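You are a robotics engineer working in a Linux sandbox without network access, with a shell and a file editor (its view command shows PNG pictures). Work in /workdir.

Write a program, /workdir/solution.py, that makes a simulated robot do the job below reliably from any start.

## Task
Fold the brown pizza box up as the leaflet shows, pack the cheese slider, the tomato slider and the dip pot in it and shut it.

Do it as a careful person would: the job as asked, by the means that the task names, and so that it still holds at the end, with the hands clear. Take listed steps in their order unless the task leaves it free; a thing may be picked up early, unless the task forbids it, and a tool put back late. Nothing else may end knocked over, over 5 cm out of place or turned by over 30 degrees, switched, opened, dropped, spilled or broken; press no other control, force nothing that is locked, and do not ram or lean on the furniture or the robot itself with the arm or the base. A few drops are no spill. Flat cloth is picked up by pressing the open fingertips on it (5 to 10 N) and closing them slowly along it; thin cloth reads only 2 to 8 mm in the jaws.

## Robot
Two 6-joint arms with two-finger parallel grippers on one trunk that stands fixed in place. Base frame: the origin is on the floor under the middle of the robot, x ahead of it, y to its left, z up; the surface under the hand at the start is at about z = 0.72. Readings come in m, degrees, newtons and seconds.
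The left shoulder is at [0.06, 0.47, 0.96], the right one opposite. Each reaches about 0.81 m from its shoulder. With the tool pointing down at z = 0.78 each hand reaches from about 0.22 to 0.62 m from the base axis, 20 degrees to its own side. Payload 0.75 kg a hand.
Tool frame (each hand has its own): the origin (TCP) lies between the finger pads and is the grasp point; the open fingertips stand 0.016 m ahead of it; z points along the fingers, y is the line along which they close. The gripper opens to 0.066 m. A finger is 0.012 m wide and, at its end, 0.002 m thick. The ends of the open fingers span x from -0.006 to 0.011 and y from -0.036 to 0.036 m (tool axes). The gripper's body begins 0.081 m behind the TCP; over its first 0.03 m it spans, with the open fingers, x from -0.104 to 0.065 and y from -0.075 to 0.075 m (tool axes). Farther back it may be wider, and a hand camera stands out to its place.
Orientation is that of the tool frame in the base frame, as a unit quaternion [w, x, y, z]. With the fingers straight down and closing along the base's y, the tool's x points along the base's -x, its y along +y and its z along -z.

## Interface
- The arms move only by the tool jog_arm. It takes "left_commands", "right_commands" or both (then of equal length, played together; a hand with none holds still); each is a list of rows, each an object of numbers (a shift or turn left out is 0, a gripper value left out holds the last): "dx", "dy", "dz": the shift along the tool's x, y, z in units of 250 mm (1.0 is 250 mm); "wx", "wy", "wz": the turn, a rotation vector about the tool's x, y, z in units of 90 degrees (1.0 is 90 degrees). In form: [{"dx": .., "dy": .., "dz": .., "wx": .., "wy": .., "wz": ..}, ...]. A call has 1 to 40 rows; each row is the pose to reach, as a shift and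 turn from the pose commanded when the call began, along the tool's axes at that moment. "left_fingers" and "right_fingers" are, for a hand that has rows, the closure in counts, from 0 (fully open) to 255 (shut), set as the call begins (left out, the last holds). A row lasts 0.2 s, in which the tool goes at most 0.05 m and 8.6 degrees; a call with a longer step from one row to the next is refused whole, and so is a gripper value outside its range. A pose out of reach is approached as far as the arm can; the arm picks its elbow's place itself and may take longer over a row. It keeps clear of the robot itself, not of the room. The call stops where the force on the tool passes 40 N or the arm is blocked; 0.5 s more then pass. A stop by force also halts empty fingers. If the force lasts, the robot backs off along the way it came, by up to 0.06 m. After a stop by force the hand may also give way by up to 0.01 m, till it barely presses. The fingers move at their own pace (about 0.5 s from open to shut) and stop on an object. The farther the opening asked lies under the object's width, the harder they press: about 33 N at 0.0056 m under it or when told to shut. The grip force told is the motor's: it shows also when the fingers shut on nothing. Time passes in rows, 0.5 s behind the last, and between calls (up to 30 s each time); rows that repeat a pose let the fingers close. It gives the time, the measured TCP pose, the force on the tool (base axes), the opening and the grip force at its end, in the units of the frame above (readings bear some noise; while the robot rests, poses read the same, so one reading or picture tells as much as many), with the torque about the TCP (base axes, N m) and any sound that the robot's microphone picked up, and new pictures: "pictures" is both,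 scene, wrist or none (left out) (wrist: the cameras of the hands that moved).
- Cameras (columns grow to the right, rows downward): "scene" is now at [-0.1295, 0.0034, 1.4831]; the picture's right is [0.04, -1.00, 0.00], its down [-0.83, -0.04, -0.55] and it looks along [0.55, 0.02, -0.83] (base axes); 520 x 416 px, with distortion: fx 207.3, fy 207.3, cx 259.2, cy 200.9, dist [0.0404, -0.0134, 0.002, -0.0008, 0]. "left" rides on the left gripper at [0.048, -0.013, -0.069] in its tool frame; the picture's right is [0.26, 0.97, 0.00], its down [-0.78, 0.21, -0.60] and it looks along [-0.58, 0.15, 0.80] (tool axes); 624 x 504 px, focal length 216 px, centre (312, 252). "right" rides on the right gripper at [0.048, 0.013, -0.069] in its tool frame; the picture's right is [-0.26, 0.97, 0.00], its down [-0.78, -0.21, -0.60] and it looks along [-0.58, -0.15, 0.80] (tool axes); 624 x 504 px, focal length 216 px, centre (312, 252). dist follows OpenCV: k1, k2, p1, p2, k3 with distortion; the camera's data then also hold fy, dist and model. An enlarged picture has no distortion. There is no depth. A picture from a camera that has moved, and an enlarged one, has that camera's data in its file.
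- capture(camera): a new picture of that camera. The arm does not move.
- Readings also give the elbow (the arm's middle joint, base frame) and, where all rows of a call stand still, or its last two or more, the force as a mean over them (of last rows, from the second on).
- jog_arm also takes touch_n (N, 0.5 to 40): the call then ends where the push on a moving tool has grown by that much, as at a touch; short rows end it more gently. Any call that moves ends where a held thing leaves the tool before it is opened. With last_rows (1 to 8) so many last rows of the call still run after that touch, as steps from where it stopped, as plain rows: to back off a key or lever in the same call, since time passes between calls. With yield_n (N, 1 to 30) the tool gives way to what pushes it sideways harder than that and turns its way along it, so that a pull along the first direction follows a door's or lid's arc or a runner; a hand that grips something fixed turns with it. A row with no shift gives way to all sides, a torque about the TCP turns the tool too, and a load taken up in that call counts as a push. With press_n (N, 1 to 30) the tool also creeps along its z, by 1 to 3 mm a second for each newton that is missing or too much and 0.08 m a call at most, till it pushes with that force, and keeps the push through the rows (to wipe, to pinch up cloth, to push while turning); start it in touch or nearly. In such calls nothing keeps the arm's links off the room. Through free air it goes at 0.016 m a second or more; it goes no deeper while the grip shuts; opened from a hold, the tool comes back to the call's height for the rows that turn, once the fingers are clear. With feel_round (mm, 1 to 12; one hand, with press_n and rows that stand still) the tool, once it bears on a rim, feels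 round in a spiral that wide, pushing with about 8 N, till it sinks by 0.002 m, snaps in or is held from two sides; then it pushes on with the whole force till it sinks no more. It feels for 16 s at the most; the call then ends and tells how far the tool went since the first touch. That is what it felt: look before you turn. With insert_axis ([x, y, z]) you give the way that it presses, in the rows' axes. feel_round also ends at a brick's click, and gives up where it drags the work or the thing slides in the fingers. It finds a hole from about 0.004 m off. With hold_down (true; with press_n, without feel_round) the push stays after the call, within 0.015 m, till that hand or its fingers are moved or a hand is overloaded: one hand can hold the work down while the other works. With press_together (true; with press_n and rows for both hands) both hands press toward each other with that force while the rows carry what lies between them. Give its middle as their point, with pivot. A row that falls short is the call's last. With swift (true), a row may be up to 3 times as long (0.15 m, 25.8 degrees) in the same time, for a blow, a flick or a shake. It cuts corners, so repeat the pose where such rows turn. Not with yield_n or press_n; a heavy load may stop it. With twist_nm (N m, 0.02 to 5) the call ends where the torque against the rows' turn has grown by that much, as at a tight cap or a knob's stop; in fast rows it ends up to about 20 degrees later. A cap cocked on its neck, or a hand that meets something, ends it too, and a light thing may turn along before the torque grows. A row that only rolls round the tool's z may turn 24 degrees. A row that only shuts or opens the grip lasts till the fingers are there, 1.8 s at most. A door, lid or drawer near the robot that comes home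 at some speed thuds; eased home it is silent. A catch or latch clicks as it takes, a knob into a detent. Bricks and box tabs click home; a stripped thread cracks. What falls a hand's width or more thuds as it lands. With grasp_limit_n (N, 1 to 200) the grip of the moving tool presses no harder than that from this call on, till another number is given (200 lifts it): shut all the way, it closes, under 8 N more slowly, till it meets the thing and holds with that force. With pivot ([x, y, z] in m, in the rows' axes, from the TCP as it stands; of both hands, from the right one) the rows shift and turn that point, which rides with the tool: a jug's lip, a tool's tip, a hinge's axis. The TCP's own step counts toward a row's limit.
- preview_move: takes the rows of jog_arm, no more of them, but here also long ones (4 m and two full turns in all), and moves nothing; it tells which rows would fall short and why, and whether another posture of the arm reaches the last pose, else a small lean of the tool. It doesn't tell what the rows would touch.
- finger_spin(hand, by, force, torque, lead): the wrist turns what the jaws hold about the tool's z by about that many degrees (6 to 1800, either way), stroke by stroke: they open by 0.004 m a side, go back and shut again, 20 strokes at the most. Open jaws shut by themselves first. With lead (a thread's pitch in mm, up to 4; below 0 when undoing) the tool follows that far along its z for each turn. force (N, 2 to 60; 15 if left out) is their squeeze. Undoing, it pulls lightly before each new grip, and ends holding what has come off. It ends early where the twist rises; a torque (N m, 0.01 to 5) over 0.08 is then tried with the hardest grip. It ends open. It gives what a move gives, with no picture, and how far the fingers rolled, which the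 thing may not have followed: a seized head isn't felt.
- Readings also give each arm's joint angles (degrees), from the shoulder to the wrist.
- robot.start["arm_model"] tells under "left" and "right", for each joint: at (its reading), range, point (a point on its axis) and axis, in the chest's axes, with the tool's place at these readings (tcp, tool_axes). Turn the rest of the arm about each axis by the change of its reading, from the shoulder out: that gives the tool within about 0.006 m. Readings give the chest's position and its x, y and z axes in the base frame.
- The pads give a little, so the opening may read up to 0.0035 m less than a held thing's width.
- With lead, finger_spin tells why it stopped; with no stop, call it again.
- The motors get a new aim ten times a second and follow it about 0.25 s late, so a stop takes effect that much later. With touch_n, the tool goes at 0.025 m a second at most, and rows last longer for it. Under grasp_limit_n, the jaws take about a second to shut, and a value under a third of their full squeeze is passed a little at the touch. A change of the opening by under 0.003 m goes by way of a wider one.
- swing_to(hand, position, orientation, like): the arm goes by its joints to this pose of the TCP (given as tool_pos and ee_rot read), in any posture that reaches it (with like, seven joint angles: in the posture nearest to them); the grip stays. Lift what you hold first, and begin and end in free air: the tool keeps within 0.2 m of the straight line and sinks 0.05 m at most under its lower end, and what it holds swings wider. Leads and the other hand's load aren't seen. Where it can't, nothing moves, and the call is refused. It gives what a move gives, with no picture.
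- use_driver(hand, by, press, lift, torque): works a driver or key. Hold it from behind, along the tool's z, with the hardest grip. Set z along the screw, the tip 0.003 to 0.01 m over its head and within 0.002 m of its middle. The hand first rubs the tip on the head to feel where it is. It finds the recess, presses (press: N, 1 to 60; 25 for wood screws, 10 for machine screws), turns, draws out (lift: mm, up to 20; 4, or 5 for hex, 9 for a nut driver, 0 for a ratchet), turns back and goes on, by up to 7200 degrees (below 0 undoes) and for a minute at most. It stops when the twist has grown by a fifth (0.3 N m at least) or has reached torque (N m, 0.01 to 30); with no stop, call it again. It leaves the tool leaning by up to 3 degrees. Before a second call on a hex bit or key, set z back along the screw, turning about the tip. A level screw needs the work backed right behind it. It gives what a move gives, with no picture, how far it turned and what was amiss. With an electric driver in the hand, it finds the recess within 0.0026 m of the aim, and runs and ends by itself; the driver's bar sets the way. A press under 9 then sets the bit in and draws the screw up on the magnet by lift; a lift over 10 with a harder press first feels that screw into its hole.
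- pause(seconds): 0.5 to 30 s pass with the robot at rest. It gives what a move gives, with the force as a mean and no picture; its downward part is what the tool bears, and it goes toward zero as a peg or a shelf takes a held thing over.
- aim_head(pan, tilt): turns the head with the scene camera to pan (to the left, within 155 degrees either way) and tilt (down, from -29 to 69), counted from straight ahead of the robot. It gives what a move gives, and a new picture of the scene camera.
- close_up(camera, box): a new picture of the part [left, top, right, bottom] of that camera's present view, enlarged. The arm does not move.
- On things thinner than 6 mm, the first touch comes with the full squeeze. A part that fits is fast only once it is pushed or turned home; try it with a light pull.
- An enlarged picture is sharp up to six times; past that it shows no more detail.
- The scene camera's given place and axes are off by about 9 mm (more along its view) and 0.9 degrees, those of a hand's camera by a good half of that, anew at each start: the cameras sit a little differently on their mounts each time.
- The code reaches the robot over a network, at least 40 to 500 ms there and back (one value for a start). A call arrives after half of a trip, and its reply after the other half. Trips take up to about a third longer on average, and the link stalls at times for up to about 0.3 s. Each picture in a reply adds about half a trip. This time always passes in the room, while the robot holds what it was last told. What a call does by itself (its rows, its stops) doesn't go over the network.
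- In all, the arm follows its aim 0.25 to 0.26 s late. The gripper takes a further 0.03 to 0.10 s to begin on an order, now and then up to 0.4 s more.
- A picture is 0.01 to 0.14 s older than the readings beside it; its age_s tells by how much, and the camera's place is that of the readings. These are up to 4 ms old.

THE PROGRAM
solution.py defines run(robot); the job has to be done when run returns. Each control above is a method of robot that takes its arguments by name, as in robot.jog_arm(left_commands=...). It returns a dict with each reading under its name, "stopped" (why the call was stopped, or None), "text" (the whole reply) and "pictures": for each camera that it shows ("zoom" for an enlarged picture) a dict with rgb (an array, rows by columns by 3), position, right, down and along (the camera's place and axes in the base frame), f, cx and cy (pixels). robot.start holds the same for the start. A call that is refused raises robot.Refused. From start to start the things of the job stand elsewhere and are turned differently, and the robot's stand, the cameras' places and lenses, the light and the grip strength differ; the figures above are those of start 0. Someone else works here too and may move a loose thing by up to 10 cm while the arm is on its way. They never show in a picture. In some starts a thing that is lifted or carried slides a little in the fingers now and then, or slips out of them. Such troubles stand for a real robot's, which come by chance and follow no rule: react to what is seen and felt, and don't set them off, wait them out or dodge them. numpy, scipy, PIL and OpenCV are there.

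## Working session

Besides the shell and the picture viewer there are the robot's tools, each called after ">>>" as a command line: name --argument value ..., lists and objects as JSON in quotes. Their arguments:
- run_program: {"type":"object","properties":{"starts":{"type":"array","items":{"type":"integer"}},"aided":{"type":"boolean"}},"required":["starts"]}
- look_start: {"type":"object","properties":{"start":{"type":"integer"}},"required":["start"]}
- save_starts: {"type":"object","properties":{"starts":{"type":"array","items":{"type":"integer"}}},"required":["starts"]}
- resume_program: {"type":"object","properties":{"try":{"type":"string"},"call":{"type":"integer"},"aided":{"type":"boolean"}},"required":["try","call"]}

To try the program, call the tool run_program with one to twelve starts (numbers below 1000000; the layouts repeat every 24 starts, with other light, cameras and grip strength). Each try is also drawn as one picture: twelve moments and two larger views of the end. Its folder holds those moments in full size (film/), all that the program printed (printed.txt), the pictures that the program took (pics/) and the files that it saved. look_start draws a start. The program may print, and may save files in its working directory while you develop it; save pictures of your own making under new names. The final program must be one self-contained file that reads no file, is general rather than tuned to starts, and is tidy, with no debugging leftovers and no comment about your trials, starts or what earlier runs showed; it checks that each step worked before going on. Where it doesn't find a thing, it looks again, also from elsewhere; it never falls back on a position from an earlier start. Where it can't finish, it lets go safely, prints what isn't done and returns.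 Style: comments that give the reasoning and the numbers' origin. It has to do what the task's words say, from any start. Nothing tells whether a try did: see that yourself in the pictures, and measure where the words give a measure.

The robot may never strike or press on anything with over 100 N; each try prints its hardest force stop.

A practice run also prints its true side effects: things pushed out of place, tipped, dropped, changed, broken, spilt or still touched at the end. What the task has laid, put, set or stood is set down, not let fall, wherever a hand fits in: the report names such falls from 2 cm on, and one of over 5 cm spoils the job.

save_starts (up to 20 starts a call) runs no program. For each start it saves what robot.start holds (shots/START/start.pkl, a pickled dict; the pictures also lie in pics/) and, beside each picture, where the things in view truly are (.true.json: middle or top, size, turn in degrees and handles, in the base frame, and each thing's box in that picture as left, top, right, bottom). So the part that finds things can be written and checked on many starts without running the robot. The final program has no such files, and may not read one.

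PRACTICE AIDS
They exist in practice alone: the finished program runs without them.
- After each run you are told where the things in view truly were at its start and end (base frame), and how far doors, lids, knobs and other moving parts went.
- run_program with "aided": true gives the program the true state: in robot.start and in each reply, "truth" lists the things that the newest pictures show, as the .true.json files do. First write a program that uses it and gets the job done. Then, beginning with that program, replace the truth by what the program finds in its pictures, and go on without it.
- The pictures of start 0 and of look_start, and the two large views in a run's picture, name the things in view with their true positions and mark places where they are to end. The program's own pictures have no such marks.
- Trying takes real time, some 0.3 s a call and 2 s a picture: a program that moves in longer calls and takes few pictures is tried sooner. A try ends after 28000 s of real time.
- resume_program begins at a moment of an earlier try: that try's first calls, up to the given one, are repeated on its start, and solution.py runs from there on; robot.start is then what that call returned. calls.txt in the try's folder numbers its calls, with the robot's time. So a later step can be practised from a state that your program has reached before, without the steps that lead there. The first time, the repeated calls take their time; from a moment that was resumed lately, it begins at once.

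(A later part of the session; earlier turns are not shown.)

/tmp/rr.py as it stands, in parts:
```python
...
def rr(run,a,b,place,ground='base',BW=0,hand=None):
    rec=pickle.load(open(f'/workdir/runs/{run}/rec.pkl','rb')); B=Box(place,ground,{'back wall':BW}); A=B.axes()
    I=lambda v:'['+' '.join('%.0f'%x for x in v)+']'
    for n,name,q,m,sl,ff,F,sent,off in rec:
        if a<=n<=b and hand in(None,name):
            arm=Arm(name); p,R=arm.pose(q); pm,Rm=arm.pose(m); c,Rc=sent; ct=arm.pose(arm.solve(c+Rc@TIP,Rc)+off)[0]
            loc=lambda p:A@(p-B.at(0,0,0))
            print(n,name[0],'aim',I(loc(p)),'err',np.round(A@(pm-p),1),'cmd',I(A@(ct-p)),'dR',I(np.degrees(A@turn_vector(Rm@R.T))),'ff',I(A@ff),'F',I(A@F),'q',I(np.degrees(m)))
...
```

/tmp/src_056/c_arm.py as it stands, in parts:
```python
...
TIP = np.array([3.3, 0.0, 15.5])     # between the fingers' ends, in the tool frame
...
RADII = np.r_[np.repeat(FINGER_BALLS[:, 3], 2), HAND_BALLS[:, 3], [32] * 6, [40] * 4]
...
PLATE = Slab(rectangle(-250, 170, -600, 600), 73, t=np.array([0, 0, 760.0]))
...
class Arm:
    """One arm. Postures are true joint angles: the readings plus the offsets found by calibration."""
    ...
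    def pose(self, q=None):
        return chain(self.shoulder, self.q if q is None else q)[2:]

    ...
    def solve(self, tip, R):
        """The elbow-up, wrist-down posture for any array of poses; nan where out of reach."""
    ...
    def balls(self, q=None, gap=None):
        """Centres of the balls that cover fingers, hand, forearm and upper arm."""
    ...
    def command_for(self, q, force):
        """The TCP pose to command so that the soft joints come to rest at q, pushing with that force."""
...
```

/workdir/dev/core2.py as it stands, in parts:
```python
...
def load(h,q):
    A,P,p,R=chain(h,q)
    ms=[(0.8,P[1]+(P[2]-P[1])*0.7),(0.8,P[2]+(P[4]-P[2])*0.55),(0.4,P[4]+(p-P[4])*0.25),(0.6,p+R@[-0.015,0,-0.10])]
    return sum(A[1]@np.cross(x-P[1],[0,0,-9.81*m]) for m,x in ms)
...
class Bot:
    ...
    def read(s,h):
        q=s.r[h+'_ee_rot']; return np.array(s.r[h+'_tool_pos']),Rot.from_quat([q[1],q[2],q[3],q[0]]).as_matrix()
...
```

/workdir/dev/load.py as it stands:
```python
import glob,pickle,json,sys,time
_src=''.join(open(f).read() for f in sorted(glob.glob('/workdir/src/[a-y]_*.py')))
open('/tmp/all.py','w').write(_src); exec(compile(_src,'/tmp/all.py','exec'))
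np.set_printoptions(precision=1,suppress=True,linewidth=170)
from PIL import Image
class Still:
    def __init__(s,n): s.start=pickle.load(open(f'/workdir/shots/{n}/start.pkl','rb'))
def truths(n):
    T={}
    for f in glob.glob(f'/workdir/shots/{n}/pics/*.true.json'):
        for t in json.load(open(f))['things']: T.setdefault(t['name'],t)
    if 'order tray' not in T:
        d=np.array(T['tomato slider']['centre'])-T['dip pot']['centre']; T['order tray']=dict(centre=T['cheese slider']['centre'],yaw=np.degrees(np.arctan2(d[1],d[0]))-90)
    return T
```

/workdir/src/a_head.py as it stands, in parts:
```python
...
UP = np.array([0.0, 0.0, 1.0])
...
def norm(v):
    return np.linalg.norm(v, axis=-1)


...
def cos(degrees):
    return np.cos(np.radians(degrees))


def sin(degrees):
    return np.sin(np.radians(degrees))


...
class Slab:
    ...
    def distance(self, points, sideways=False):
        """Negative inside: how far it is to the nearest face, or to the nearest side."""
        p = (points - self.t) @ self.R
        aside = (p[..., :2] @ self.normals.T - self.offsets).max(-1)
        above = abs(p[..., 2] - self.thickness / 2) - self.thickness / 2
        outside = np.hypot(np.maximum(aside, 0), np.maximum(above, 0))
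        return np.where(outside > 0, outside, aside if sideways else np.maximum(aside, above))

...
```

```bash
cd /workdir; cat /tmp/rr.py; grep -A12 "STATE ears" runs/056_start72/log.txt | cut -c1-170; grep -B1 "miss raise" runs/056_start72/log.txt | cut -c1-120 | head -12
```

```text
exec(open('/workdir/dev/load.py').read())
def rr(run,a,b,place,ground='base',BW=0,hand=None):
    rec=pickle.load(open(f'/workdir/runs/{run}/rec.pkl','rb')); B=Box(place,ground,{'back wall':BW}); A=B.axes()
    I=lambda v:'['+' '.join('%.0f'%x for x in v)+']'
    for n,name,q,m,sl,ff,F,sent,off in rec:
        if a<=n<=b and hand in(None,name):
            arm=Arm(name); p,R=arm.pose(q); pm,Rm=arm.pose(m); c,Rc=sent; ct=arm.pose(arm.solve(c+Rc@TIP,Rc)+off)[0]
            loc=lambda p:A@(p-B.at(0,0,0))
            print(n,name[0],'aim',I(loc(p)),'err',np.round(A@(pm-p),1),'cmd',I(A@(ct-p)),'dR',I(np.degrees(A@turn_vector(Rm@R.T))),'ff',I(A@ff),'F',I(A@F),'q',I(np.degrees(m)))
if __name__=='__main__':
    rr('052_start69',396,408,[502,-21,45],'lid',33,'right'); rr('052_start60',374,381,[500,-22,46],'lid',33)
289 STATE ears t=705
289 hold 31 right
294   pinch r tip [0 -98 31] err [0 -0 -1] ff [0 0 0] F [2 -0 2] gap 2.2 grip 15.9
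302    L [0.61, 0.61, 0.61] [318 -173 47] b  | err [-1.5 -0.8 -0.1] L+4 BE--5 W-+3
302 team 77 apart 39: l 21 at [194 82] z [-29 -30] | r 26 at [-39 62] z [-20 52]
309 | stopped in row 10 (left hand): the arm was blocked (hand on something outside); the commanded pose is now the measured one
309 miss raise the front wall stopped in row 10 (left hand): the arm was blocked (hand on something outside); the commanded pose is now the measured one
315    L [0.82] [318 -173 47] b  | err [-0.1 -0.4  0.1] BW-3 L+5
315 team 78 apart 38: l 19 at [193 82] z [-25 -29] | r 29 at [-59 62] z [-21 28]
322 | stopped in row 10 (left hand): the arm was blocked (hand on something outside); the commanded pose is now the measured one
322 miss raise the front wall stopped in row 10 (left hand): the arm was blocked (hand on something outside); the commanded pose is now the measured one
328    L [0.77] [318 -173 47] b  | err [ 0.1 -0.5  0.1] BW-4 L+6
328 team 70 apart 48: l 13 at [193 82] z [-25 -29] | r 27 at [-39 62] z [-19 60]
309 | stopped in row 10 (left hand): the arm was blocked (hand on something outside); the commanded pose is now the meas
309 miss raise the front wall stopped in row 10 (left hand): the arm was blocked (hand on something outside); the comman
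--
322 | stopped in row 10 (left hand): the arm was blocked (hand on something outside); the commanded pose is now the meas
322 miss raise the front wall stopped in row 10 (left hand): the arm was blocked (hand on something outside); the comman
--
335 | stopped in row 10 (left hand): the arm was blocked (hand on something outside); the commanded pose is now the meas
335 miss raise the front wall stopped in row 10 (left hand): the arm was blocked (hand on something outside); the comman
--
348 | stopped in row 10 (left hand): the arm was blocked (hand on something outside); the commanded pose is now the meas
348 miss raise the front wall stopped in row 10 (left hand): the arm was blocked (hand on something outside); the comman
--
```

```bash
cd /workdir; python3 - <<'E'
exec(open('/tmp/rr.py').read().split("if __name__")[0])
rr('056_start72',306,310,[318,-173,47])
print()
rr('056_start72',320,322,[318,-173,47],hand='left')
print('052')
rr('052_start48',229,234,[319,-174,47],hand='left')
print('ok ones')
E
grep -h -B3 -A3 "front wall [lr] tip \[[67]" runs/056_start{95,81,85}/log.txt | grep "team\|lift" | cut -c1-140 | head; sed -n '/^30[6-9]/p' runs/056_start72/calls.txt | cut -c1-200
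```

```text
306 r aim [-39 63 5] err [-3.  -0.2 -1.6] cmd [-4 -5 -16] dR [-0 0 1] ff [0 0 -24] F [-5 -0 26] q [42 38 110 38 55 150]
307 l aim [194 90 17] err [-2.5  1.6 -1.1] cmd [-2 4 -5] dR [0 0 -0] ff [0 0 0] F [-0 1 2] q [-49 57 59 -15 67 14]
308 l aim [194 90 17] err [0.3 0.1 0.2] cmd [4 -2 -1] dR [0 -0 -0] ff [0 0 0] F [0 9 1] q [-48 57 59 -14 67 13]
309 l aim [186 91 1] err [0. 0. 0.] cmd [0 0 0] dR [0 0 0] ff [0 0 0] F [1 5 0] q [-49 59 58 -15 66 12]
309 r aim [-42 63 4] err [0. 0. 0.] cmd [-0 0 -0] dR [0 0 0] ff [0 0 0] F [-0 -2 3] q [42 38 110 38 54 150]
310 l aim [205 86 85] err [-1.3 -1.1  1.3] cmd [4 -6 14] dR [-0 -0 0] ff [0 0 0] F [1 0 -3] q [-47 51 56 -14 75 11]
310 r aim [-42 63 85] err [-1.1  0.6 -1. ] cmd [3 1 5] dR [0 0 0] ff [0 0 0] F [-0 0 -3] q [42 26 110 34 64 158]

320 l aim [195 90 15] err [ 0.8 -0.2  2.4] cmd [4 -2 -1] dR [0 0 -0] ff [0 0 0] F [1 7 2] q [-50 57 58 -10 68 10]
321 l aim [195 90 15] err [ 1.6 -1.3 -0.8] cmd [1 3 -5] dR [-0 -0 0] ff [0 0 0] F [-0 -2 1] q [-50 57 58 -10 67 9]
322 l aim [185 92 -1] err [0. 0. 0.] cmd [-0 0 0] dR [0 0 0] ff [0 0 0] F [2 3 1] q [-51 59 58 -9 66 8]
052
230 l aim [192 92 15] err [ 0.6  4.4 -2.8] cmd [-2 -1 -1] dR [1 0 1] ff [0 0 0] F [1 5 2] q [-50 57 59 -10 67 9]
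231 l aim [192 92 15] err [ 2.3  0.6 -1.2] cmd [-1 -1 -1] dR [-0 -0 -0] ff [0 0 0] F [1 7 1] q [-50 57 59 -10 67 9]
232 l aim [184 92 3] err [-0.4  0.8 -1.4] cmd [-67 18 -4] dR [-0 -0 -0] ff [-9 -0 -5] F [12 -7 5] q [-51 58 58 -10 65 8]
233 l aim [174 87 36] err [-25.6   7.1   3.6] cmd [-58 14 8] dR [-1 -0 -3] ff [-9 -0 -4] F [6 -4 1] q [-53 44 81 -21 40 6]
234 l aim [69 82 75] err [-3.8  3.6  0.5] cmd [-20 6 0] dR [-0 -0 -1] ff [-3 -0 0] F [6 7 1] q [-62 45 71 -14 46 -12]
ok ones
317 team 46 apart 28: l -11 at [194 82] z [-28 -29] | r 29 at [-38 62] z [-11 37]
333 team 41 apart 35: l -17 at [194 82] z [-27 -28] | r 28 at [-59 62] z [-34 45]
349 team 84 apart 33: l 26 at [162 50] z [-7 -31] | r 29 at [-45 -20] z [6 -2]
304 team 51 apart 31: l -7 at [194 82] z [-28 -28] | r 27 at [-58 62] z [-35 48]
320 team 77 apart 45: l 22 at [190 50] z [-7 -34] | r 25 at [-60 -20] z [1 -17]
242 team 73 apart 33: l 19 at [193 82] z [-24 -30] | r 24 at [-38 62] z [-0 24]
258 team 82 apart 32: l 24 at [180 50] z [-6 -37] | r 28 at [-60 -20] z [2 -15]
306 738.1 s jog_arm
307 744.2 s jog_arm
308 745.3 s jog_arm
309 748.3 s jog_arm
```

```bash
cd /workdir; cat > /tmp/bl.py <<'E'
exec(open('/workdir/dev/load.py').read())
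ok=[];bad=[]
for d in sorted(glob.glob('/workdir/runs/05[256]_*')):
    rec=pickle.load(open(d+'/rec.pkl','rb')); L=open(d+'/log.txt').read()
    blocked={int(m[1]):m[2] for m in re.finditer(r'(\d+) \| stopped in row \d+ \((\w+) hand\): the arm was blocked',L)}
    for i,(n,name,q,m,sl,ff,F,sent,off) in enumerate(rec):
        arm=Arm(name); arm.offsets=off; arm.sliding=sl; pm,Rm=arm.pose(m-off); pm=pm-Rm@TIP
        if blocked.get(n)==name:
            hd=float(re.findall(r'L.*?\] \[\S+ \S+ (\S+)\]',L[:L.index(f'{n} | stopped')])[-1]); f=-12.5*np.array([cos(hd),sin(hd),0])-5*UP
            c,Rc=arm.command_for(m,f); bad.append((norm(c-pm),np.degrees(abs(arm.solve(c+Rc@TIP,Rc)-m+off).max()),d[-7:],n))
        elif norm(sent[0]-pm)>60:
            c,Rc=sent; ok.append((round(norm(c-pm)),np.degrees(abs(arm.solve(c+Rc@TIP,Rc)-m+off).max()).round(1),d[-11:],n,name[0],round(norm(ff))))
print('blocked',np.sort([b[0] for b in bad]).round(),np.sort([b[1] for b in bad]))
for o in sorted(ok)[-22:]: print(o)
E
python3 /tmp/bl.py
```

```text
blocked [87. 87. 88. 88. 88. 88. 88. 88. 88. 88. 88. 89. 89. 89. 89. 89. 89. 89. 90. 90. 90. 90. 90. 90. 90. 90. 90. 91. 91. 91. 91. 91. 91. 91. 91. 91. 92. 92. 92. 92. 92. 92.
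 92. 92. 92. 92. 92. 93. 93. 93. 93. 93. 94. 94. 94. 94. 94. 94. 94. 94. 94. 95. 95. 95.] [8.2 8.2 8.2 8.2 8.2 8.2 8.2 8.2 8.3 8.3 8.3 8.3 8.3 8.3 8.3 8.3 8.3 8.3 8.3 8.3 8.3 8.3 8.3 8.3 8.3 8.3 8.3 8.3 8.3 8.3 8.3 8.3 8.3 8.3 8.3 8.3 8.3 8.3 8.3 8.3 8.3 8.4
 8.4 8.4 8.4 8.4 8.4 8.4 8.4 8.4 8.4 8.4 8.4 8.4 8.4 8.4 8.4 8.4 8.5 8.5 8.5 8.5 8.5 8.5]
(75, np.float64(4.2), '052_start62', 703, 'l', 24)
(76, np.float64(3.6), '052_start51', 540, 'l', 24)
(76, np.float64(3.7), '052_start51', 539, 'l', 24)
(76, np.float64(4.0), '052_start65', 1002, 'l', 24)
(76, np.float64(4.1), '052_start65', 690, 'l', 24)
(76, np.float64(4.2), '052_start65', 612, 'l', 24)
(77, np.float64(3.6), '052_start60', 479, 'l', 24)
(77, np.float64(4.2), '052_start65', 1001, 'l', 24)
(77, np.float64(4.3), '052_start65', 689, 'l', 24)
(77, np.float64(7.0), '056_start81', 274, 'l', 0)
(78, np.float64(3.7), '052_start52', 551, 'l', 24)
(78, np.float64(3.7), '052_start60', 478, 'l', 24)
(79, np.float64(3.8), '052_start52', 550, 'l', 24)
(80, np.float64(7.7), '056_start81', 273, 'l', 0)
(80, np.float64(8.0), '056_start76', 273, 'l', 0)
(81, np.float64(4.0), '052_start65', 767, 'l', 24)
(81, np.float64(7.4), '056_start76', 274, 'l', 0)
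(82, np.float64(4.2), '052_start65', 766, 'l', 24)
(85, np.float64(8.4), '056_start81', 272, 'l', 13)
(86, np.float64(7.9), '056_start81', 271, 'l', 13)
(86, np.float64(8.0), '056_start76', 271, 'l', 13)
(86, np.float64(8.4), '056_start76', 272, 'l', 13)
```

```bash
cd /workdir; sed -n '/STATE wing+78/,$p' runs/056_start85/log.txt | cut -c1-165 | head -42
```

```text
365 STATE wing+78 t=844
365 team 68 apart 35: l 11 at [-240 109] z [-13 -27] | r 27 at [-344 -45] z [32 -46]
373   pinch l tip [-241 97 20] err [5 -0 -1] ff [0 0 0] F [1 4 5] gap 2.7 grip 10.9
374   lift l tip [-280 101 63] err [2 3 -5] ff [-4 0 2] F [12 11 -1] gap 3.9 grip 10.2
375   lift l tip [-285 101 65] err [1 4 -5] ff [-4 0 2] F [12 13 -1] gap 4.0 grip 10.9
379   ('flap', 'lid', 'back wall', 'wing+') l tip [-245 97 24] err [1 0 4] ff [0 0 0] F [-1 0 8] gap 2.4 grip 8.4
387    L [0.86] [518 -3 47] l BW=32 F=14 W+=74 | err [-0.8 -0.5 -0.2] W--3
387 STATE flap20 t=886
387 team 77 apart 44: r 26 at [-356 -0] z [29 28] | l 21 at [-165 45] z [3 -33]
395 | stopped in row 3 (right hand): the force on the tool passed its limit at 40 N (the readings are from after the stop); the commanded pose is now the measured on
395 miss fold the flap stopped in row 3 (right hand): the force on the tool passed its limit at 40 N (the readings are from after the stop); the commanded pose is no
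401    L [0.84] [519 -3 47] l  | err [-1.3 -0.7 -0.1] BW-3 L+3 W--4
401 team 62 apart 42: r 19 at [-356 0] z [24 43] | l 13 at [-200 45] z [13 -42]
409 | stopped in row 3 (right hand): the force on the tool passed its limit at 40 N (the readings are from after the stop); the commanded pose is now the measured on
409 miss fold the flap stopped in row 3 (right hand): the force on the tool passed its limit at 40 N (the readings are from after the stop); the commanded pose is no
415    L [0.85] [518 -3 47] l dz 8  | err [ 0.3  0.5 -0.1] W+-3 W--3
415 team 64 apart 35: r 15 at [-356 -0] z [26 30] | l 19 at [-200 45] z [-9 -32]
422 | stopped in row 8 (right hand): the force on the tool passed its limit at 43 N (the readings are from after the stop); the commanded pose is now the measured on
422 miss fold the flap stopped in row 8 (right hand): the force on the tool passed its limit at 43 N (the readings are from after the stop); the commanded pose is no
428    L [0.88] [520 -2 47] l dz 3  | err [-0.3 -1.9 -0.3] F-3
428 team 63 apart 66: r 11 at [-356 0] z [24 30] | l 22 at [-180 45] z [-24 -24]
436 | stopped in row 2 (right hand): the force on the tool passed its limit at 45 N (the readings are from after the stop); the commanded pose is now the measured on
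436 miss fold the flap stopped in row 2 (right hand): the force on the tool passed its limit at 45 N (the readings are from after the stop); the commanded pose is no
442    L [0.82] [520 -2 47] l  | err [-0.3 -1.6 -0.2] W--3
442 team 53 apart 49: r 4 at [-355 -0] z [19 33] | l 19 at [-165 45] z [4 -36]
449 | stopped in row 8 (right hand): the force on the tool passed its limit at 42 N (the readings are from after the stop); the commanded pose is now the measured on
449 miss fold the flap stopped in row 8 (right hand): the force on the tool passed its limit at 42 N (the readings are from after the stop); the commanded pose is no
455    L [0.85] [521 -1 47] l dz 8  | err [-0.9 -3.7 -0.4] L-4 F-3
455 team 52 apart 58: r 1 at [-356 0] z [24 29] | l 21 at [-180 45] z [-8 -32]
463 | stopped in row 2 (right hand): the force on the tool passed its limit at 40 N (the readings are from after the stop); the commanded pose is now the measured on
463 miss fold the flap stopped in row 2 (right hand): the force on the tool passed its limit at 40 N (the readings are from after the stop); the commanded pose is no
469    L [0.88] [519 -3 47] l dz 5  | err [-0.2  0.1 -0.1] F-3
469 team 46 apart 51: r -5 at [-356 0] z [25 29] | l 20 at [-165 45] z [6 -33]
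476 | stopped in row 8 (right hand): the force on the tool passed its limit at 40 N (the readings are from after the stop); the commanded pose is now the measured on
476 miss fold the flap stopped in row 8 (right hand): the force on the tool passed its limit at 40 N (the readings are from after the stop); the commanded pose is no
482    L [0.81] [518 -4 46] l dz 8  | err [0.1 0.9 0.1] S++4
482 team 35 apart 60: r -10 at [-356 0] z [23 32] | l 15 at [-180 45] z [7 -47]
489 | stopped in row 8 (right hand): the force on the tool passed its limit at 40 N (the readings are from after the stop); the commanded pose is now the measured on
489 miss fold the flap stopped in row 8 (right hand): the force on the tool passed its limit at 40 N (the readings are from after the stop); the commanded pose is no
495    L [0.83] [518 -4 47] l dz 9  | err [ 0.8  1.  -0. ] F-3 S++3 BE+-3
495 team 33 apart 31: r -15 at [-356 0] z [30 28] | l 18 at [-165 45] z [3 -39]
503 | stopped in row 2 (right hand): the force on the tool passed its limit at 46 N (the readings are from after the stop); the commanded pose is now the measured on
```

```bash
cd /workdir; python3 - <<'E'
exec(open('/tmp/rr.py').read().split("if __name__")[0])
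rr('056_start85',392,396,[518,-3,47],'lid',32,hand='right'); print()
rr('056_start85',420,422,[518,-3,47],'lid',32,hand='right'); print()
rr('056_start85',434,436,[520,-2,47],'lid',32,hand='right')
E
for s in 95 76 81; do sed -n '/STATE flap20/,/STATE flap62/p' runs/056_start$s/log.txt | grep -v miss | cut -c1-135; done;  grep -h -B6 "STATE flap20" runs/056_start{95,76,81,73}/log.txt | grep "lift\| L " | cut -c1-135
```

```text
392 r aim [-352 4 21] err [ 1.2 -0.9  1.5] cmd [1 1 -2] dR [-0 -0 -1] ff [0 0 0] F [-2 0 3] q [29 20 142 76 22 -1]
393 r aim [-352 4 21] err [1.9 0.8 0.4] cmd [1 2 -1] dR [0 -0 0] ff [0 0 0] F [-1 1 2] q [29 20 142 76 22 -3]
394 r aim [-344 3 9] err [-4.5 -0.3  1. ] cmd [7 -1 -1] dR [0 0 0] ff [6 -0 -7] F [-19 2 20] q [29 23 141 79 21 -5]
395 r aim [-342 2 13] err [0. 0. 0.] cmd [0 -0 -0] dR [0 0 0] ff [0 0 0] F [3 -1 -1] q [29 23 140 79 22 -5]
396 r aim [-366 -20 85] err [-4.   3.6 -2.9] cmd [-1 -0 1] dR [1 1 0] ff [0 0 0] F [3 -0 -2] q [23 5 144 49 31 22]

420 r aim [-352 3 19] err [ 4.2 -2.6  3.4] cmd [-2 3 -3] dR [-1 -1 -0] ff [0 0 0] F [1 -1 3] q [29 20 140 67 23 6]
421 r aim [-352 3 19] err [-1.5 -0.2 -1.3] cmd [-2 3 -2] dR [-0 0 -0] ff [0 0 0] F [-1 -0 1] q [29 21 140 67 23 7]
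422 r aim [-352 3 9] err [0. 0. 0.] cmd [0 0 -0] dR [0 0 0] ff [0 0 0] F [-0 -1 6] q [28 23 139 69 24 4]

434 r aim [-354 2 19] err [-1.2  0.1 -0. ] cmd [-2 3 -3] dR [0 0 -0] ff [0 0 0] F [-0 -1 1] q [29 21 140 64 23 10]
435 r aim [-346 2 7] err [-9.2  1.3  1.4] cmd [7 -1 -1] dR [1 1 -0] ff [6 -0 -6] F [-23 -0 29] q [29 23 139 65 23 9]
436 r aim [-354 3 9] err [0. 0. 0.] cmd [0 0 -0] dR [0 0 0] ff [0 0 0] F [2 1 -0] q [29 23 139 65 24 8]
506 STATE flap20 t=1105
506 team 74 apart 32: r 25 at [-356 -0] z [26 36] | l 19 at [-220 45] z [-30 -35]
514   flap r tip [-341 -0 22] err [-3 -0 -2] ff [5 0 -0] F [-9 -2 -1] gap 41.0 grip 3.3
515   flap r tip [-288 -1 45] err [3 -1 0] ff [5 0 -2] F [-1 0 2] gap 40.3 grip 1.2
523    L [0.82] [517 4 48] l F=71 | err [ 0.6 -3.1 -0.2] FE-+3 W--3
523 STATE flap62 t=1146
483 STATE flap20 t=1195
483 team 76 apart 53: r 26 at [-356 0] z [28 32] | l 19 at [-165 45] z [14 -31]
491 | stopped in row 2 (right hand): the force on the tool passed its limit at 42 N (the readings are from after the stop); the command
497    L [0.87] [521 1 46] l dz 7  | err [ 0.4 -1.1 -0.1] W--3
497 team 67 apart 32: r 17 at [-356 0] z [24 44] | l 20 at [-180 45] z [1 -36]
505   flap r tip [-337 -1 22] err [-3 -1 -3] ff [4 -0 0] F [-5 -1 -1] gap 41.0 grip 2.7
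506   flap r tip [-292 0 42] err [-0 0 -4] ff [5 -0 -2] F [-3 -0 2] gap 40.8 grip 1.7
514    L [0.89] [522 2 46] l F=70 | err [ 0.2 -1.3  0.2] W+-3
514 STATE flap62 t=1269
570 STATE flap20 t=1288
570 team 78 apart 41: r 26 at [-356 0] z [23 30] | l 22 at [-200 45] z [-8 -38]
578 | stopped in row 1 (right hand): the force on the tool passed its limit at 40 N (the readings are from after the stop); the command
584    L [0.85] [518 3 48] l dz 6  | err [-0.7 -1.3  0.1] L-3 F-4 W+-3
584 team 69 apart 65: r 19 at [-356 0] z [26 34] | l 19 at [-165 45] z [-13 -29]
592   flap r tip [-337 2 21] err [-0 2 -2] ff [5 -0 -0] F [-5 -0 -3] gap 40.8 grip 1.2
593   flap r tip [-290 2 42] err [1 2 -1] ff [5 -0 -2] F [-1 -0 2] gap 40.8 grip 1.3
601    L [0.81] [518 1 48] l F=67 | err [-1.2 -0.7 -0. ] 
601 STATE flap62 t=1355
485    L [0.79] [516 -4 46] l dz 6  | err [ 2.5 -0.5  0.3] FE-+3
494   lift l tip [-297 107 57] err [-10 9 -6] ff [-4 0 2] F [11 11 -3] gap 2.6 grip 11.6
506    L [0.88] [516 4 48] l dz 6 F=16 L=-3 W+=74 | err [ 2.2 -1.6  0. ] F-4 W+-3 FE-+3
471   lift l tip [-262 97 87] err [2 -1 0] ff [-4 0 2] F [11 11 3] gap 4.9 grip 9.3
483    L [0.86] [522 2 46] l BW=33 F=17 W+=75 | err [-1.4 -1.   0.1] L+3 W--3
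556   lift l tip [-276 96 62] err [9 -1 -3] ff [-4 0 2] F [12 9 -1] gap 4.4 grip 11.8
557   lift l tip [-281 97 65] err [12 -1 -5] ff [-4 0 2] F [13 10 -2] gap 4.7 grip 12.5
558   lift l tip [-288 97 69] err [8 -0 -3] ff [-4 0 2] F [14 11 1] gap 5.2 grip 11.6
570    L [0.82] [517 1 48] l F=16 | err [-0.   0.1  0.3] F-3 W+-4
444   lift l tip [-291 104 55] err [-2 7 -6] ff [-4 0 2] F [9 6 -4] gap 2.8 grip 11.6
456    L BAD [0.69] [522 1 45] l F=14 W+=74 | err [-1.9 -1.1 -0.1] FW+37 top+33
```

```bash
cd /workdir; sed -n '/STATE strip/,/STATE flap20/p' runs/056_start73/log.txt | grep -v "front wall l tip\|miss" | cut -c1-170;  for s in 76 81 85 95; do grep "tabs\|heard\|STATE front" -B0 runs/056_start$s/log.txt | cut -c1-110; grep -B1 "STATE front\|STATE up" runs/056_start$s/log.txt | grep " L" | cut -c1-120; done
```

```text
311 STATE strip t=735
311 team 84 apart 30: l 24 at [162 50] z [-7 -34] | r 30 at [-60 0] z [-2 -6]
328 | stopped in row 3 (left hand): the held thing left the tool; the commanded pose is now the measured one
329 | stopped in row 1 (left hand): the held thing left the tool; the commanded pose is now the measured one
343    L [0.86] [315 -177 46] b FE-=90 FW=90 IW=109 S+=90 S-=90 WT=70 | err [ 0.8 -1.5 -0.3] BW-5 L+6
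343 hold 31 right
348   pinch r tip [90 -3 11] err [2 1 -1] ff [0 0 0] F [-2 -0 1] gap 8.4 grip 32.1
349   tabs r tip [90 -2 11] err [2 2 -1] ff [0 0 0] F [-1 -1 2] gap 9.0 grip 11.6
350   tabs r tip [90 -2 11] err [2 2 0] ff [0 0 -10] F [-0 -1 10] gap 9.0 grip 11.5
351 | heard: click, click
351   tabs r tip [90 -2 10] err [2 1 1] ff [0 0 -18] F [2 -0 16] gap 9.0 grip 11.2
359    L [0.76] [315 -176 46] b IW=100 WT=79 | err [ 0.9 -1.5 -0.2] BW-5
359 STATE front t=808
359 hold 29 right
364   pinch r tip [82 -13 47] err [-2 -3 2] ff [0 0 0] F [-3 0 2] gap 9.3 grip 31.8
366   ('back wall', 'lid', 'back ear+', 'side+', 'side-', 'front wall', 'inner wall') r tip [-152 -14 182] err [-1 -4 3] ff [0 0 0] F [-1 0 2] gap 9.6 grip 32.1
375    L BAD [0.6, 0.06, 0.2, 0.0, 0.6, 0.46, 0.19, 0.6] [523 -6 45] l dz 7 BE+=90 BE-=90 BW=37 FE-=88 FW=53 IW=62 S-=86 WT=51 | err [-2.2 -1.3 -0.3] FW+37 BW-3 W-+7 top+
375 STATE up t=853
375 team 71 apart 48: r 15 at [-232 -124] z [-30 18] | l 25 at [-252 63] z [-25 -47]
383   lift r tip [-224 -111 25] err [3 -1 -1] ff [-0 12 -5] F [4 -20 2] gap 42.8 grip 8.5
388   wing- r tip [-233 -111 19] err [-1 -1 0] ff [-0 6 -1] F [4 -11 -2] gap 41.8 grip 5.2
389   wing- r tip [-231 -42 29] err [1 9 -2] ff [0 4 -6] F [0 -4 4] gap 40.6 grip 1.3
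397    L BAD [0.63] [520 -6 45] l W-=96 | err [-1.7  0.8 -0.3] FW+37 W--6 top+33
397 STATE wing-83 t=917
397 team 74 apart 32: l 18 at [-216 125] z [-28 -32] | r 26 at [-236 -28] z [17 25]
405   lift l tip [-210 116 14] err [1 6 -15] ff [-0 -12 -5] F [-4 12 -6] gap 41.8 grip 5.5
406   lift l tip [-175 94 41] err [36 -16 -3] ff [-0 -12 -5] F [-1 -0 -3] gap 40.6 grip 0.1
412    L BAD [0.64] [524 -7 44] l W+=12 | err [-1.3 -0.  -0.2] FW+37 W+-5 W--4 top+33
412 team 73 apart 30: l 15 at [-216 124] z [-31 -22] | r 28 at [-236 -28] z [21 20]
420   lift l tip [-209 111 21] err [3 1 -6] ff [-0 -12 -5] F [-4 11 -1] gap 42.5 grip 5.8
421   lift l tip [-208 108 25] err [4 -1 -8] ff [-0 -12 -5] F [-5 6 -4] gap 41.8 grip 2.9
426   wing+ l tip [-214 111 18] err [2 1 -3] ff [-0 -5 -1] F [-1 7 -2] gap 41.8 grip 2.6
427   wing+ l tip [-214 53 36] err [2 0 1] ff [-0 -5 -5] F [-0 8 5] gap 40.9 grip 0.2
435    L BAD [0.65] [524 -7 44] l S+=88 W+=82 | err [ 0.2 -0.7 -0.2] FW+37 W+-3 top+33
435 STATE wing+78 t=1004
435 team 70 apart 33: l 13 at [-252 109] z [-9 -27] | r 27 at [-344 -45] z [21 -40]
443   pinch l tip [-253 98 20] err [2 1 0] ff [0 0 0] F [3 8 3] gap 2.5 grip 10.2
444   lift l tip [-291 104 55] err [-2 7 -6] ff [-4 0 2] F [9 6 -4] gap 2.8 grip 11.6
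448   ('flap', 'lid', 'back wall', 'wing+') l tip [-255 99 23] err [1 2 3] ff [0 0 0] F [-0 0 5] gap 2.5 grip 9.9
456    L BAD [0.69] [522 1 45] l F=14 W+=74 | err [-1.9 -1.1 -0.1] FW+37 top+33
456 STATE flap20 t=1047
360   tabs r tip [93 3 12] err [5 0 -0] ff [0 0 0] F [-4 -0 2] gap 8.9 grip 10.7
361   tabs r tip [93 3 11] err [5 0 1] ff [0 0 -10] F [-3 -1 10] gap 8.9 grip 10.2
362 | heard: click, click
362   tabs r tip [93 3 11] err [5 0 1] ff [0 0 -18] F [-2 -1 14] gap 8.9 grip 10.5
--
370 STATE front t=888
370    L [0.91] [318 -169 46] b IW=99 WT=80 | err [-0.2 -0.5  0. ] BW-4 L+6
386    L [0.81, 0.11, 0.2, 0.01] [518 4 47] l dz 5 BE+=90 BE-=90 BW=37 IW=104 WT=75 | err [-1.5 -3.  -0.2] BW-3 W-+8
355   tabs r tip [89 -9 12] err [1 -5 0] ff [0 0 0] F [-2 0 2] gap 8.8 grip 11.6
356   tabs r tip [89 -9 12] err [1 -5 1] ff [0 0 -10] F [1 -0 10] gap 8.8 grip 11.4
357 | heard: click, click
357   tabs r tip [89 -9 11] err [1 -5 2] ff [0 0 -18] F [1 -1 14] gap 8.8 grip 11.2
--
365 STATE front t=844
365    L [0.81] [319 -182 47] b IW=100 WT=79 | err [ 0.6 -0.8  0.1] BW-3
381    L [0.82, 0.05, 0.18, 0.22] [522 3 47] l BE+=90 BE-=90 BW=38 | err [-0.9  0.4  0.3] W-+5
293   tabs r tip [91 1 10] err [3 -1 -2] ff [0 0 0] F [-3 0 1] gap 8.9 grip 11.2
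294   tabs r tip [92 1 10] err [4 -1 -1] ff [0 0 -10] F [0 -1 10] gap 8.9 grip 10.6
295 | heard: click, click
295   tabs r tip [92 1 8] err [4 -1 -1] ff [0 0 -18] F [1 1 10] gap 8.9 grip 10.4
--
303 STATE front t=677
303    L [0.9] [316 -168 48] b IW=100 WT=80 | err [ 0.8 -0.4 -0.2] BW-3 L+3
319    L [0.76, 0.09, 0.18, 0.0] [518 -3 46] l dz 8 BE+=91 BE-=92 BW=36 | err [-3.  -1.8 -0. ] BW-3 BE--3 W-+7
384   tabs r tip [88 2 13] err [1 0 1] ff [0 0 0] F [-3 -0 0] gap 8.6 grip 12.1
385   tabs r tip [89 2 13] err [1 0 2] ff [0 0 -10] F [1 -0 10] gap 8.9 grip 11.7
386 | heard: click, click
386   tabs r tip [89 2 11] err [1 0 2] ff [0 0 -18] F [-2 -0 15] gap 8.9 grip 11.8
--
394 STATE front t=852
394    L [0.77] [318 -175 46] b IW=99 WT=80 | err [ 0.9 -0.6  0.3] BW-4 FE-+3
410    L [0.81, 0.05, 0.11, 0.03] [523 8 47] l BE+=90 BE-=90 BW=38 IW=104 WT=75 | err [-0.4 -2.   0.1] FE-+3 W-+7
```

```bash
cd /workdir; sed -n '/STATE sides/,$p' runs/056_start91/log.txt | cut -c1-200 | head -14; python3 - <<'E'
exec(open('/tmp/rr.py').read().split("if __name__")[0])
L=open('/workdir/runs/056_start91/log.txt').read(); n=int(re.search(r'(\d+) miss fold the back ear',L)[1])
rr('056_start91',n-4,n,[371,-204,42],hand='right')
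E
```

```text
154 STATE sides t=329
154 hold 30 right
159   pinch r tip [-9 98 31] err [-1 -0 -2] ff [0 0 0] F [2 1 5] gap 2.1 grip 14.8
167    L BAD [0.76] [384 -207 41] b  | err [-2.3 -1.8  0. ] BE++18 W-+3 top+3
167 team 66 apart 73: r 17 at [-129 100] z [14 -12] | l 19 at [178 82] z [-14 -43]
174 | right hand out of reach, approached as far as the arm can: row 4 (row 4: the arm would meet the robot's body; short by 0.009 m and 0.0 degrees)
174 miss fold the back ear+ the right hand fell short
180    L [0.77] [384 -208 41] b BE+=-13 S+=82 | err [-2.6 -1.   0. ] L+3 W-+5
180 team 60 apart 87: r 8 at [-128 114] z [14 -12] | l 22 at [178 55] z [4 -42]
187 | right hand out of reach, approached as far as the arm can: row 3 (row 3: the arm would meet the robot's body; short by 0.011 m and 0.0 degrees)
187 miss fold the back ear+ the right hand fell short
193    L [0.83] [383 -208 41] b  | err [-1.2 -0.3 -0.1] L+3
193 team 60 apart 102: r 10 at [-128 113] z [14 -12] | l 20 at [165 68] z [-7 -52]
200 | right hand out of reach, approached as far as the arm can: row 3 (row 3: the arm would meet the robot's body; short by 0.009 m and 0.0 degrees)
172 r aim [-118 93 74] err [ 1.  -4.2 -1.9] cmd [-4 1 -3] dR [-1 0 -0] ff [0 0 0] F [1 -0 2] q [58 17 121 -2 51 17]
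173 r aim [-118 93 74] err [-0.2  0.4  0.3] cmd [-1 2 2] dR [0 -0 -0] ff [0 0 0] F [5 0 -3] q [58 17 122 -0 51 16]
174 r aim [-121 94 53] err [0. 0. 0.] cmd [-4 1 -3] dR [0 0 0] ff [0 0 0] F [-0 1 7] q [58 19 123 -0 47 16]
```

```bash
cd /workdir; for s in 76 81 85 95; do grep -A2 "STATE front" runs/056_start$s/log.txt | grep pinch | cut -c1-100; done; grep "cal \[" runs/056_*/log.txt | cut -c10-140; cat > /tmp/pl.py <<'E'
exec(open('/workdir/dev/load.py').read())
rows=[];near=[]
for d in sorted(glob.glob('/workdir/runs/0[45]*')):
    if not os.path.exists(d+'/rec.pkl'): continue
    rec=pickle.load(open(d+'/rec.pkl','rb')); L=open(d+'/log.txt').read()
    hit={int(m[1]):(m[2],m[3]) for m in re.finditer(r"(\d+) \| (\w+) hand out of reach.*robot's body; short by (\S+) m",L)}
    for n,name,q,m,sl,ff,F,sent,off in rec:
        arm=Arm(name); B=arm.balls(m-off,20); dist=PLATE.distance(B)-RADII; k=dist.argmin()
        if n in hit and hit[n][0]==name: rows.append((d[14:],n,name[0],hit[n][1],int(k),round(dist[k]),B[k].round().astype(int).tolist()))
        elif dist[k]<12: near.append((int(k),round(dist[k]),int(B[k][2])))
for r in rows[-16:]: print(r)
import collections
for k in sorted({x[0] for x in near}): print(k,sorted(x[1:] for x in near if x[0]==k)[:6])
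E
sed -i '1s/^/import os\n/' /tmp/pl.py; python3 /tmp/pl.py
```

```text
375   pinch r tip [85 -11 41] err [-0 -1 -0] ff [0 0 0] F [-4 0 3] gap 9.2 grip 28.6
370   pinch r tip [86 -5 35] err [-0 4 -1] ff [0 0 0] F [-1 -0 3] gap 8.8 grip 33.3
308   pinch r tip [86 16 31] err [-1 -1 -1] ff [0 0 0] F [-3 -0 2] gap 8.7 grip 23.9
399   pinch r tip [86 4 38] err [0 1 0] ff [0 0 0] F [-4 1 2] gap 8.9 grip 33.1
start72/log.txt:39 cal [308 -242 52] off truth [1.6 4.  0.2] leaflet [8 0 -0] offsets [0 1 -1 3 3 3] [0 -0 0 1 -1 0]
start73/log.txt:39 cal [290 -214 59] off truth [1.9 5.9 0.3] leaflet [6 4 -0] offsets [-0 0 0 3 1 1] [-1 -0 -0 4 -0 3]
start75/log.txt:39 cal [339 -149 20] off truth [5.1 1.1 0.5] leaflet [14 -3 -0] offsets [0 -0 0 -1 -0 2] [1 0 -0 -1 -1 -2]
start76/log.txt:39 cal [329 -227 12] off truth [-0.3 -2.1 -0.4] leaflet [1 -7 -0] offsets [0 0 -0 -1 -0 2] [2 -0 0 -5 -0 2]
start79/log.txt:39 cal [332 -238 50] off truth [-5.6  0.5 -0.7] leaflet [-4 -1 -0] offsets [-1 0 1 2 -1 -2] [-0 0 -0 2 2 -1]
start80/log.txt:39 cal [375 -167 23] off truth [ 8.7 -2.8 -0. ] leaflet [15 -4 -0] offsets [1 -0 -0 -3 -2 1] [0 0 -0 -2 -1 -1]
start81/log.txt:39 cal [320 -221 43] off truth [ 4.6  4.2 -0.1] leaflet [6 3 -0] offsets [2 -0 0 -4 1 5] [-1 0 -0 3 -1 -2]
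start85/log.txt:39 cal [404 -177 37] off truth [-1.1  1.1  0.1] leaflet [5 -2 -0] offsets [-1 0 -0 2 1 2] [1 -0 1 -3 -1 -3]
start89/log.txt:39 cal [289 -237 13] off truth [ 5.3 -0.6 -0.4] leaflet [5 -6 -0] offsets [-1 -0 0 2 -3 3] [-1 -0 0 1 -1 -1]
start91/log.txt:39 cal [363 -227 10] off truth [11.1 -1.5 -0.2] leaflet [22 4 -0] offsets [0 0 0 -1 -3 6] [-0 1 -1 -0 -2 4]
start93/log.txt:39 cal [325 -230 13] off truth [ 2.5 -1.4 -0.1] leaflet [-7 -15 -0] offsets [-1 0 -1 1 -1 1] [0 0 0 -2 -0 -4]
start95/log.txt:39 cal [353 -230 45] off truth [-2.2 -1.7 -0.5] leaflet [0 -3 -0] offsets [0 0 -1 -1 1 -0] [0 -0 0 -2 1 -6]
('052_start52', 81, 'l', '0.005', 20, 41, [227, -27, 827])
('052_start52', 96, 'l', '0.006', 20, 41, [227, 5, 820])
('052_start56', 66, 'l', '0.005', 30, 31, [230, -54, 850])
('052_start60', 422, 'l', '0.011', 30, 24, [225, -165, 831])
('052_start65', 167, 'r', '0.005', 8, 14, [196, -196, 832])
('052_start65', 1081, 'l', '0.012', 34, 18, [208, -69, 871])
('052_start69', 80, 'l', '0.004', 20, 44, [230, -25, 825])
('056_start91', 174, 'r', '0.009', 8, 10, [192, -200, 834])
('056_start91', 187, 'r', '0.011', 8, 10, [191, -184, 840])
('056_start91', 200, 'r', '0.009', 8, 10, [191, -185, 839])
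('056_start91', 213, 'r', '0.009', 8, 10, [191, -182, 839])
('056_start91', 226, 'r', '0.003', 8, 9, [190, -184, 840])
('056_start91', 239, 'r', '0.004', 8, 9, [190, -187, 841])
('056_start91', 252, 'r', '0.004', 8, 9, [189, -194, 843])
('056_start91', 265, 'r', '0.008', 8, 8, [190, -188, 838])
('056_start91', 278, 'r', '0.009', 8, 9, [189, -181, 840])
8 [(9, 831), (9, 831)]
11 [(8, 830)]
14 [(-2, 839), (0, 843), (2, 839), (3, 837), (5, 848), (7, 847)]
20 [(10, 830), (11, 833), (11, 840), (12, 820), (12, 830), (12, 831)]
25 [(11, 835), (11, 840), (11, 857), (11, 857), (12, 858), (12, 859)]
```

```bash
cd /workdir; for s in 76 81 95; do sed -n '/STATE wing+83/,$p' runs/056_start$s/log.txt | grep -v "^... *grasp\|worth\|^... down\|STATE\|   spot" | sed "s/('back wall', 'lid', 'flap', 'wing+', 'wing-')/lid/" | grep -v " lid r tip" | cut -c1-175; done | head -75
```

```text
531 hold 25 left
536   pinch l tip [54 19 111] err [1 -3 1] ff [0 0 0] F [-1 1 2] gap 8.4 grip 29.0
545    L [0.79, 0.11, 0.25, 0.03] [366 -97 70] b dz 8  | err [-0.5 -0.9  0.1] W--3
546    survey ['[-1 -1]', '[-1 -1]', '[-0 -11]'] [] [np.float64(0.85), np.float64(0.95), np.float64(0.87)] red [0.23999999463558197, 0.0, 0.009999999776482582] tray ('[-3 -2]'
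546 carry cheese slider left 8 13 lean 31.500000000000007 slot [ -2. -50.  30.]
553   shut l tip [251 -159 21] err [1 -3 6] ff [0 0 0] F [1 4 2] gap 53.7 grip 5.9
557   placed l tip [-4 -58 22] err [0 -3 8] ff [0 0 0] F [5 8 5] gap 53.7 grip 6.5
564    L [0.83] [366 -97 70] b dz 10  | err [-0.5 -1.3  0. ] L+3
565    survey ['[-1 -0]', '[-1 -1]', '[10 -4]'] ['[-1 -52]'] [np.float64(0.34), np.float64(0.97), np.float64(0.95)] red [0.1899999976158142, 0.0, 0.009999999776482582] tray ('
565 carry tomato slider left 21 14 lean 21.0 slot [-42.  25.  30.]
572   shut l tip [168 -128 18] err [-1 -3 3] ff [0 0 0] F [1 5 3] gap 52.4 grip 3.2
576   placed l tip [-47 18 19] err [-3 -5 6] ff [0 0 0] F [6 8 2] gap 52.4 grip 3.5
583    L [0.83] [366 -98 70] b dz 7  | err [-1.  -0.7  0.1] S++4 W++3 W--3
584    survey ['[-1 -1]', '[-1 1]', '[-0 -11]'] ['[-2 -53]', '[-43 20]'] [np.float64(0.85), np.float64(0.97), np.float64(0.97)] red [0.23999999463558197, 0.0, 0.00999999977648
584 carry dip pot left 20 9 lean 27.999999999999996 slot [38. 25. 30.]
591   shut l tip [336 -188 16] err [1 -4 1] ff [0 0 0] F [-0 -1 1] gap 49.7 grip 2.7
595   placed l tip [33 23 16] err [-1 -2 3] ff [0 0 0] F [4 5 4] gap 49.4 grip 2.7
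602    L [0.76] [366 -98 70] b dz 5  | err [-1.3 -0.5  0.1] S++4
603    survey ['[-1 -0]', '[-1 1]', '[-0 -0]'] ['[-1 -53]', '[-43 20]', '[39 21]'] [np.float64(0.77), np.float64(0.97), np.float64(0.96)] red [0.3400000035762787, 0.0, 0.00999
603 team 72 apart 55: r 23 at [-252 -30] z [-17 5] | l 19 at [90 86] z [-8 -54]
629    L BAD [0.86] [365 -97 68] b BW=88 F=86 L=94 | err [-0.8 -0.1  0.2] F-14 S++3 W++3
631 END t=1543 cpu 132
619 hold 22 left
624   pinch l tip [56 52 100] err [-0 -1 -1] ff [0 0 0] F [-0 5 -0] gap 8.3 grip 33.1
633    L [0.79, 0.11, 0.22, 0.12] [362 -101 69] b  | err [-0.1 -0.4  0. ] F+4 S++3
634    survey ['[-2 -2]', '[-4 -2]', '[0 8]'] [] [np.float64(0.75), np.float64(0.9), np.float64(0.89)] red [0.25999999046325684, 0.0, 0.009999999776482582] tray ('[-3 -5]', 1)
634 carry cheese slider left 25 14 lean 17.5 slot [38.  0. 30.]
641   shut l tip [252 -77 15] err [0 -0 0] ff [0 0 0] F [1 3 1] gap 52.8 grip 5.9
645   placed l tip [37 -3 17] err [0 -3 4] ff [0 0 0] F [5 7 1] gap 52.8 grip 5.8
652    L [0.8] [362 -101 69] b  | err [ 0.2 -0.8  0.1] F+3 S++3
653    survey ['[-1 -0]', '[-4 -2]', '[0 8]'] ['[45 -2]'] [np.float64(0.78), np.float64(0.97), np.float64(0.91)] red [0.27000001072883606, 0.0, 0.009999999776482582] tray ('[-
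653 carry tomato slider left 23 18 lean 35.0 slot [-42. -25.  30.]
660   shut l tip [347 -65 16] err [-0 -1 -0] ff [0 0 0] F [0 4 2] gap 51.7 grip 3.5
664   placed l tip [-48 -31 15] err [-1 -2 1] ff [0 0 0] F [6 7 2] gap 51.5 grip 3.4
671    L [0.69] [363 -101 69] b dz 5  | err [ 0.2 -1.2  0.2] F+4 S++4
672    survey ['[-2 -1]', '[-2 -1]', '[8 -3]'] ['[45 -2]', '[-42 -26]'] [np.float64(0.4), np.float64(0.97), np.float64(0.97)] red [0.1599999964237213, 0.0, 0.0] tray ('[-3 -5]
672 carry dip pot left 22 15 lean 13.999999999999973 slot [-2. 50. 30.]
680   shut l tip [168 -89 14] err [-1 -2 -1] ff [0 0 0] F [-0 0 2] gap 48.1 grip 4.3
684   placed l tip [0 47 13] err [2 -3 -0] ff [0 0 0] F [6 5 2] gap 48.1 grip 3.6
691    L [0.78] [363 -101 69] b  | err [-0.  -1.   0.1] F+4 S++4
692    survey ['[-1 -0]', '[-1 -1]', '[-4 -9]'] ['[46 -2]', '[-42 -27]', '[-5 49]'] [np.float64(0.59), np.float64(0.97), np.float64(0.97)] red [0.2800000011920929, 0.0, 0.0] t
692 team 72 apart 37: r 27 at [-248 -30] z [-17 -0] | l 16 at [90 86] z [-6 -53]
718    L BAD [0.86] [360 -102 68] b F=88 L=92 | err [ 0.3 -1.   0.4] F-17 S-+3
720 END t=1613 cpu 138
540 hold 23 left
545   pinch l tip [49 24 114] err [0 -0 1] ff [0 0 0] F [1 9 1] gap 8.2 grip 33.1
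554    L [0.77, 0.11, 0.22, 0.07] [359 -100 69] b  | err [ 1.2 -0.5  0.1] FE-+3
555    survey ['[19 -0]', '[-1 -5]', '[0 -11]'] [] [np.float64(0.65), np.float64(0.79), np.float64(0.74)] red [0.23999999463558197, 0.0, 0.009999999776482582] tray ('[-2 -3]',
555 carry cheese slider left 20 19 lean 34.999999999999986 slot [-42. -25.  30.]
562   shut l tip [221 -113 17] err [2 -1 1] ff [0 0 0] F [1 4 1] gap 52.6 grip 3.8
566   placed l tip [-45 -31 16] err [1 -2 1] ff [0 0 0] F [5 7 2] gap 52.6 grip 3.8
573    L [0.84] [359 -100 69] b  | err [ 1.2 -0.7 -0. ] FE-+3
574    survey ['[-0 -0]', '[-2 -3]', '[0 -11]'] ['[-36 -24]'] [np.float64(0.63), np.float64(0.97), np.float64(0.92)] red [0.23000000417232513, 0.0, 0.009999999776482582] tray 
574 carry tomato slider right 11 17 lean 27.999999999999996 slot [ 38. -25.  30.]
581   shut r tip [164 -151 19] err [1 -3 1] ff [0 0 0] F [0 -1 1] gap 50.9 grip 4.4
585   placed r tip [49 -27 20] err [1 -1 3] ff [0 0 0] F [-4 1 4] gap 51.6 grip 2.8
592    L [0.78] [359 -100 69] b  | err [ 1.6 -0.8  0.1] FE-+3
593    survey ['[-1 -1]', '[-0 -1]', '[1 -12]'] ['[-37 -23]', '[39 -25]'] [np.float64(0.63), np.float64(0.92), np.float64(0.92)] red [0.23999999463558197, 0.0, 0.0] tray ('[-2
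593 carry dip pot left 30 22 lean 10.499999999999991 slot [-2. 50. 30.]
600   shut l tip [303 -55 13] err [0 2 -2] ff [0 0 0] F [-0 4 3] gap 48.0 grip 4.5
604   placed l tip [-2 46 15] err [0 -5 2] ff [0 0 0] F [4 4 1] gap 48.0 grip 4.1
611    L [0.79] [360 -100 69] b dz 4  | err [ 1.2 -1.1  0.2] FE-+3
612    survey ['[-2 -1]', '[-0 -1]', '[2 8]'] ['[-37 -23]', '[39 -26]', '[8 44]'] [np.float64(0.61), np.float64(0.92), np.float64(0.92)] red [0.28999999165534973, 0.0, 0.0] tr
612 team 74 apart 30: r 28 at [-247 -0] z [-17 0] | l 17 at [90 80] z [-6 -66]
638    L [0.9] [361 -99 69] b F=87 L=93 | err [ 2.2 -1.   0.4] F+9 S-+4 FE-+3
640 END t=1391 cpu 132
```

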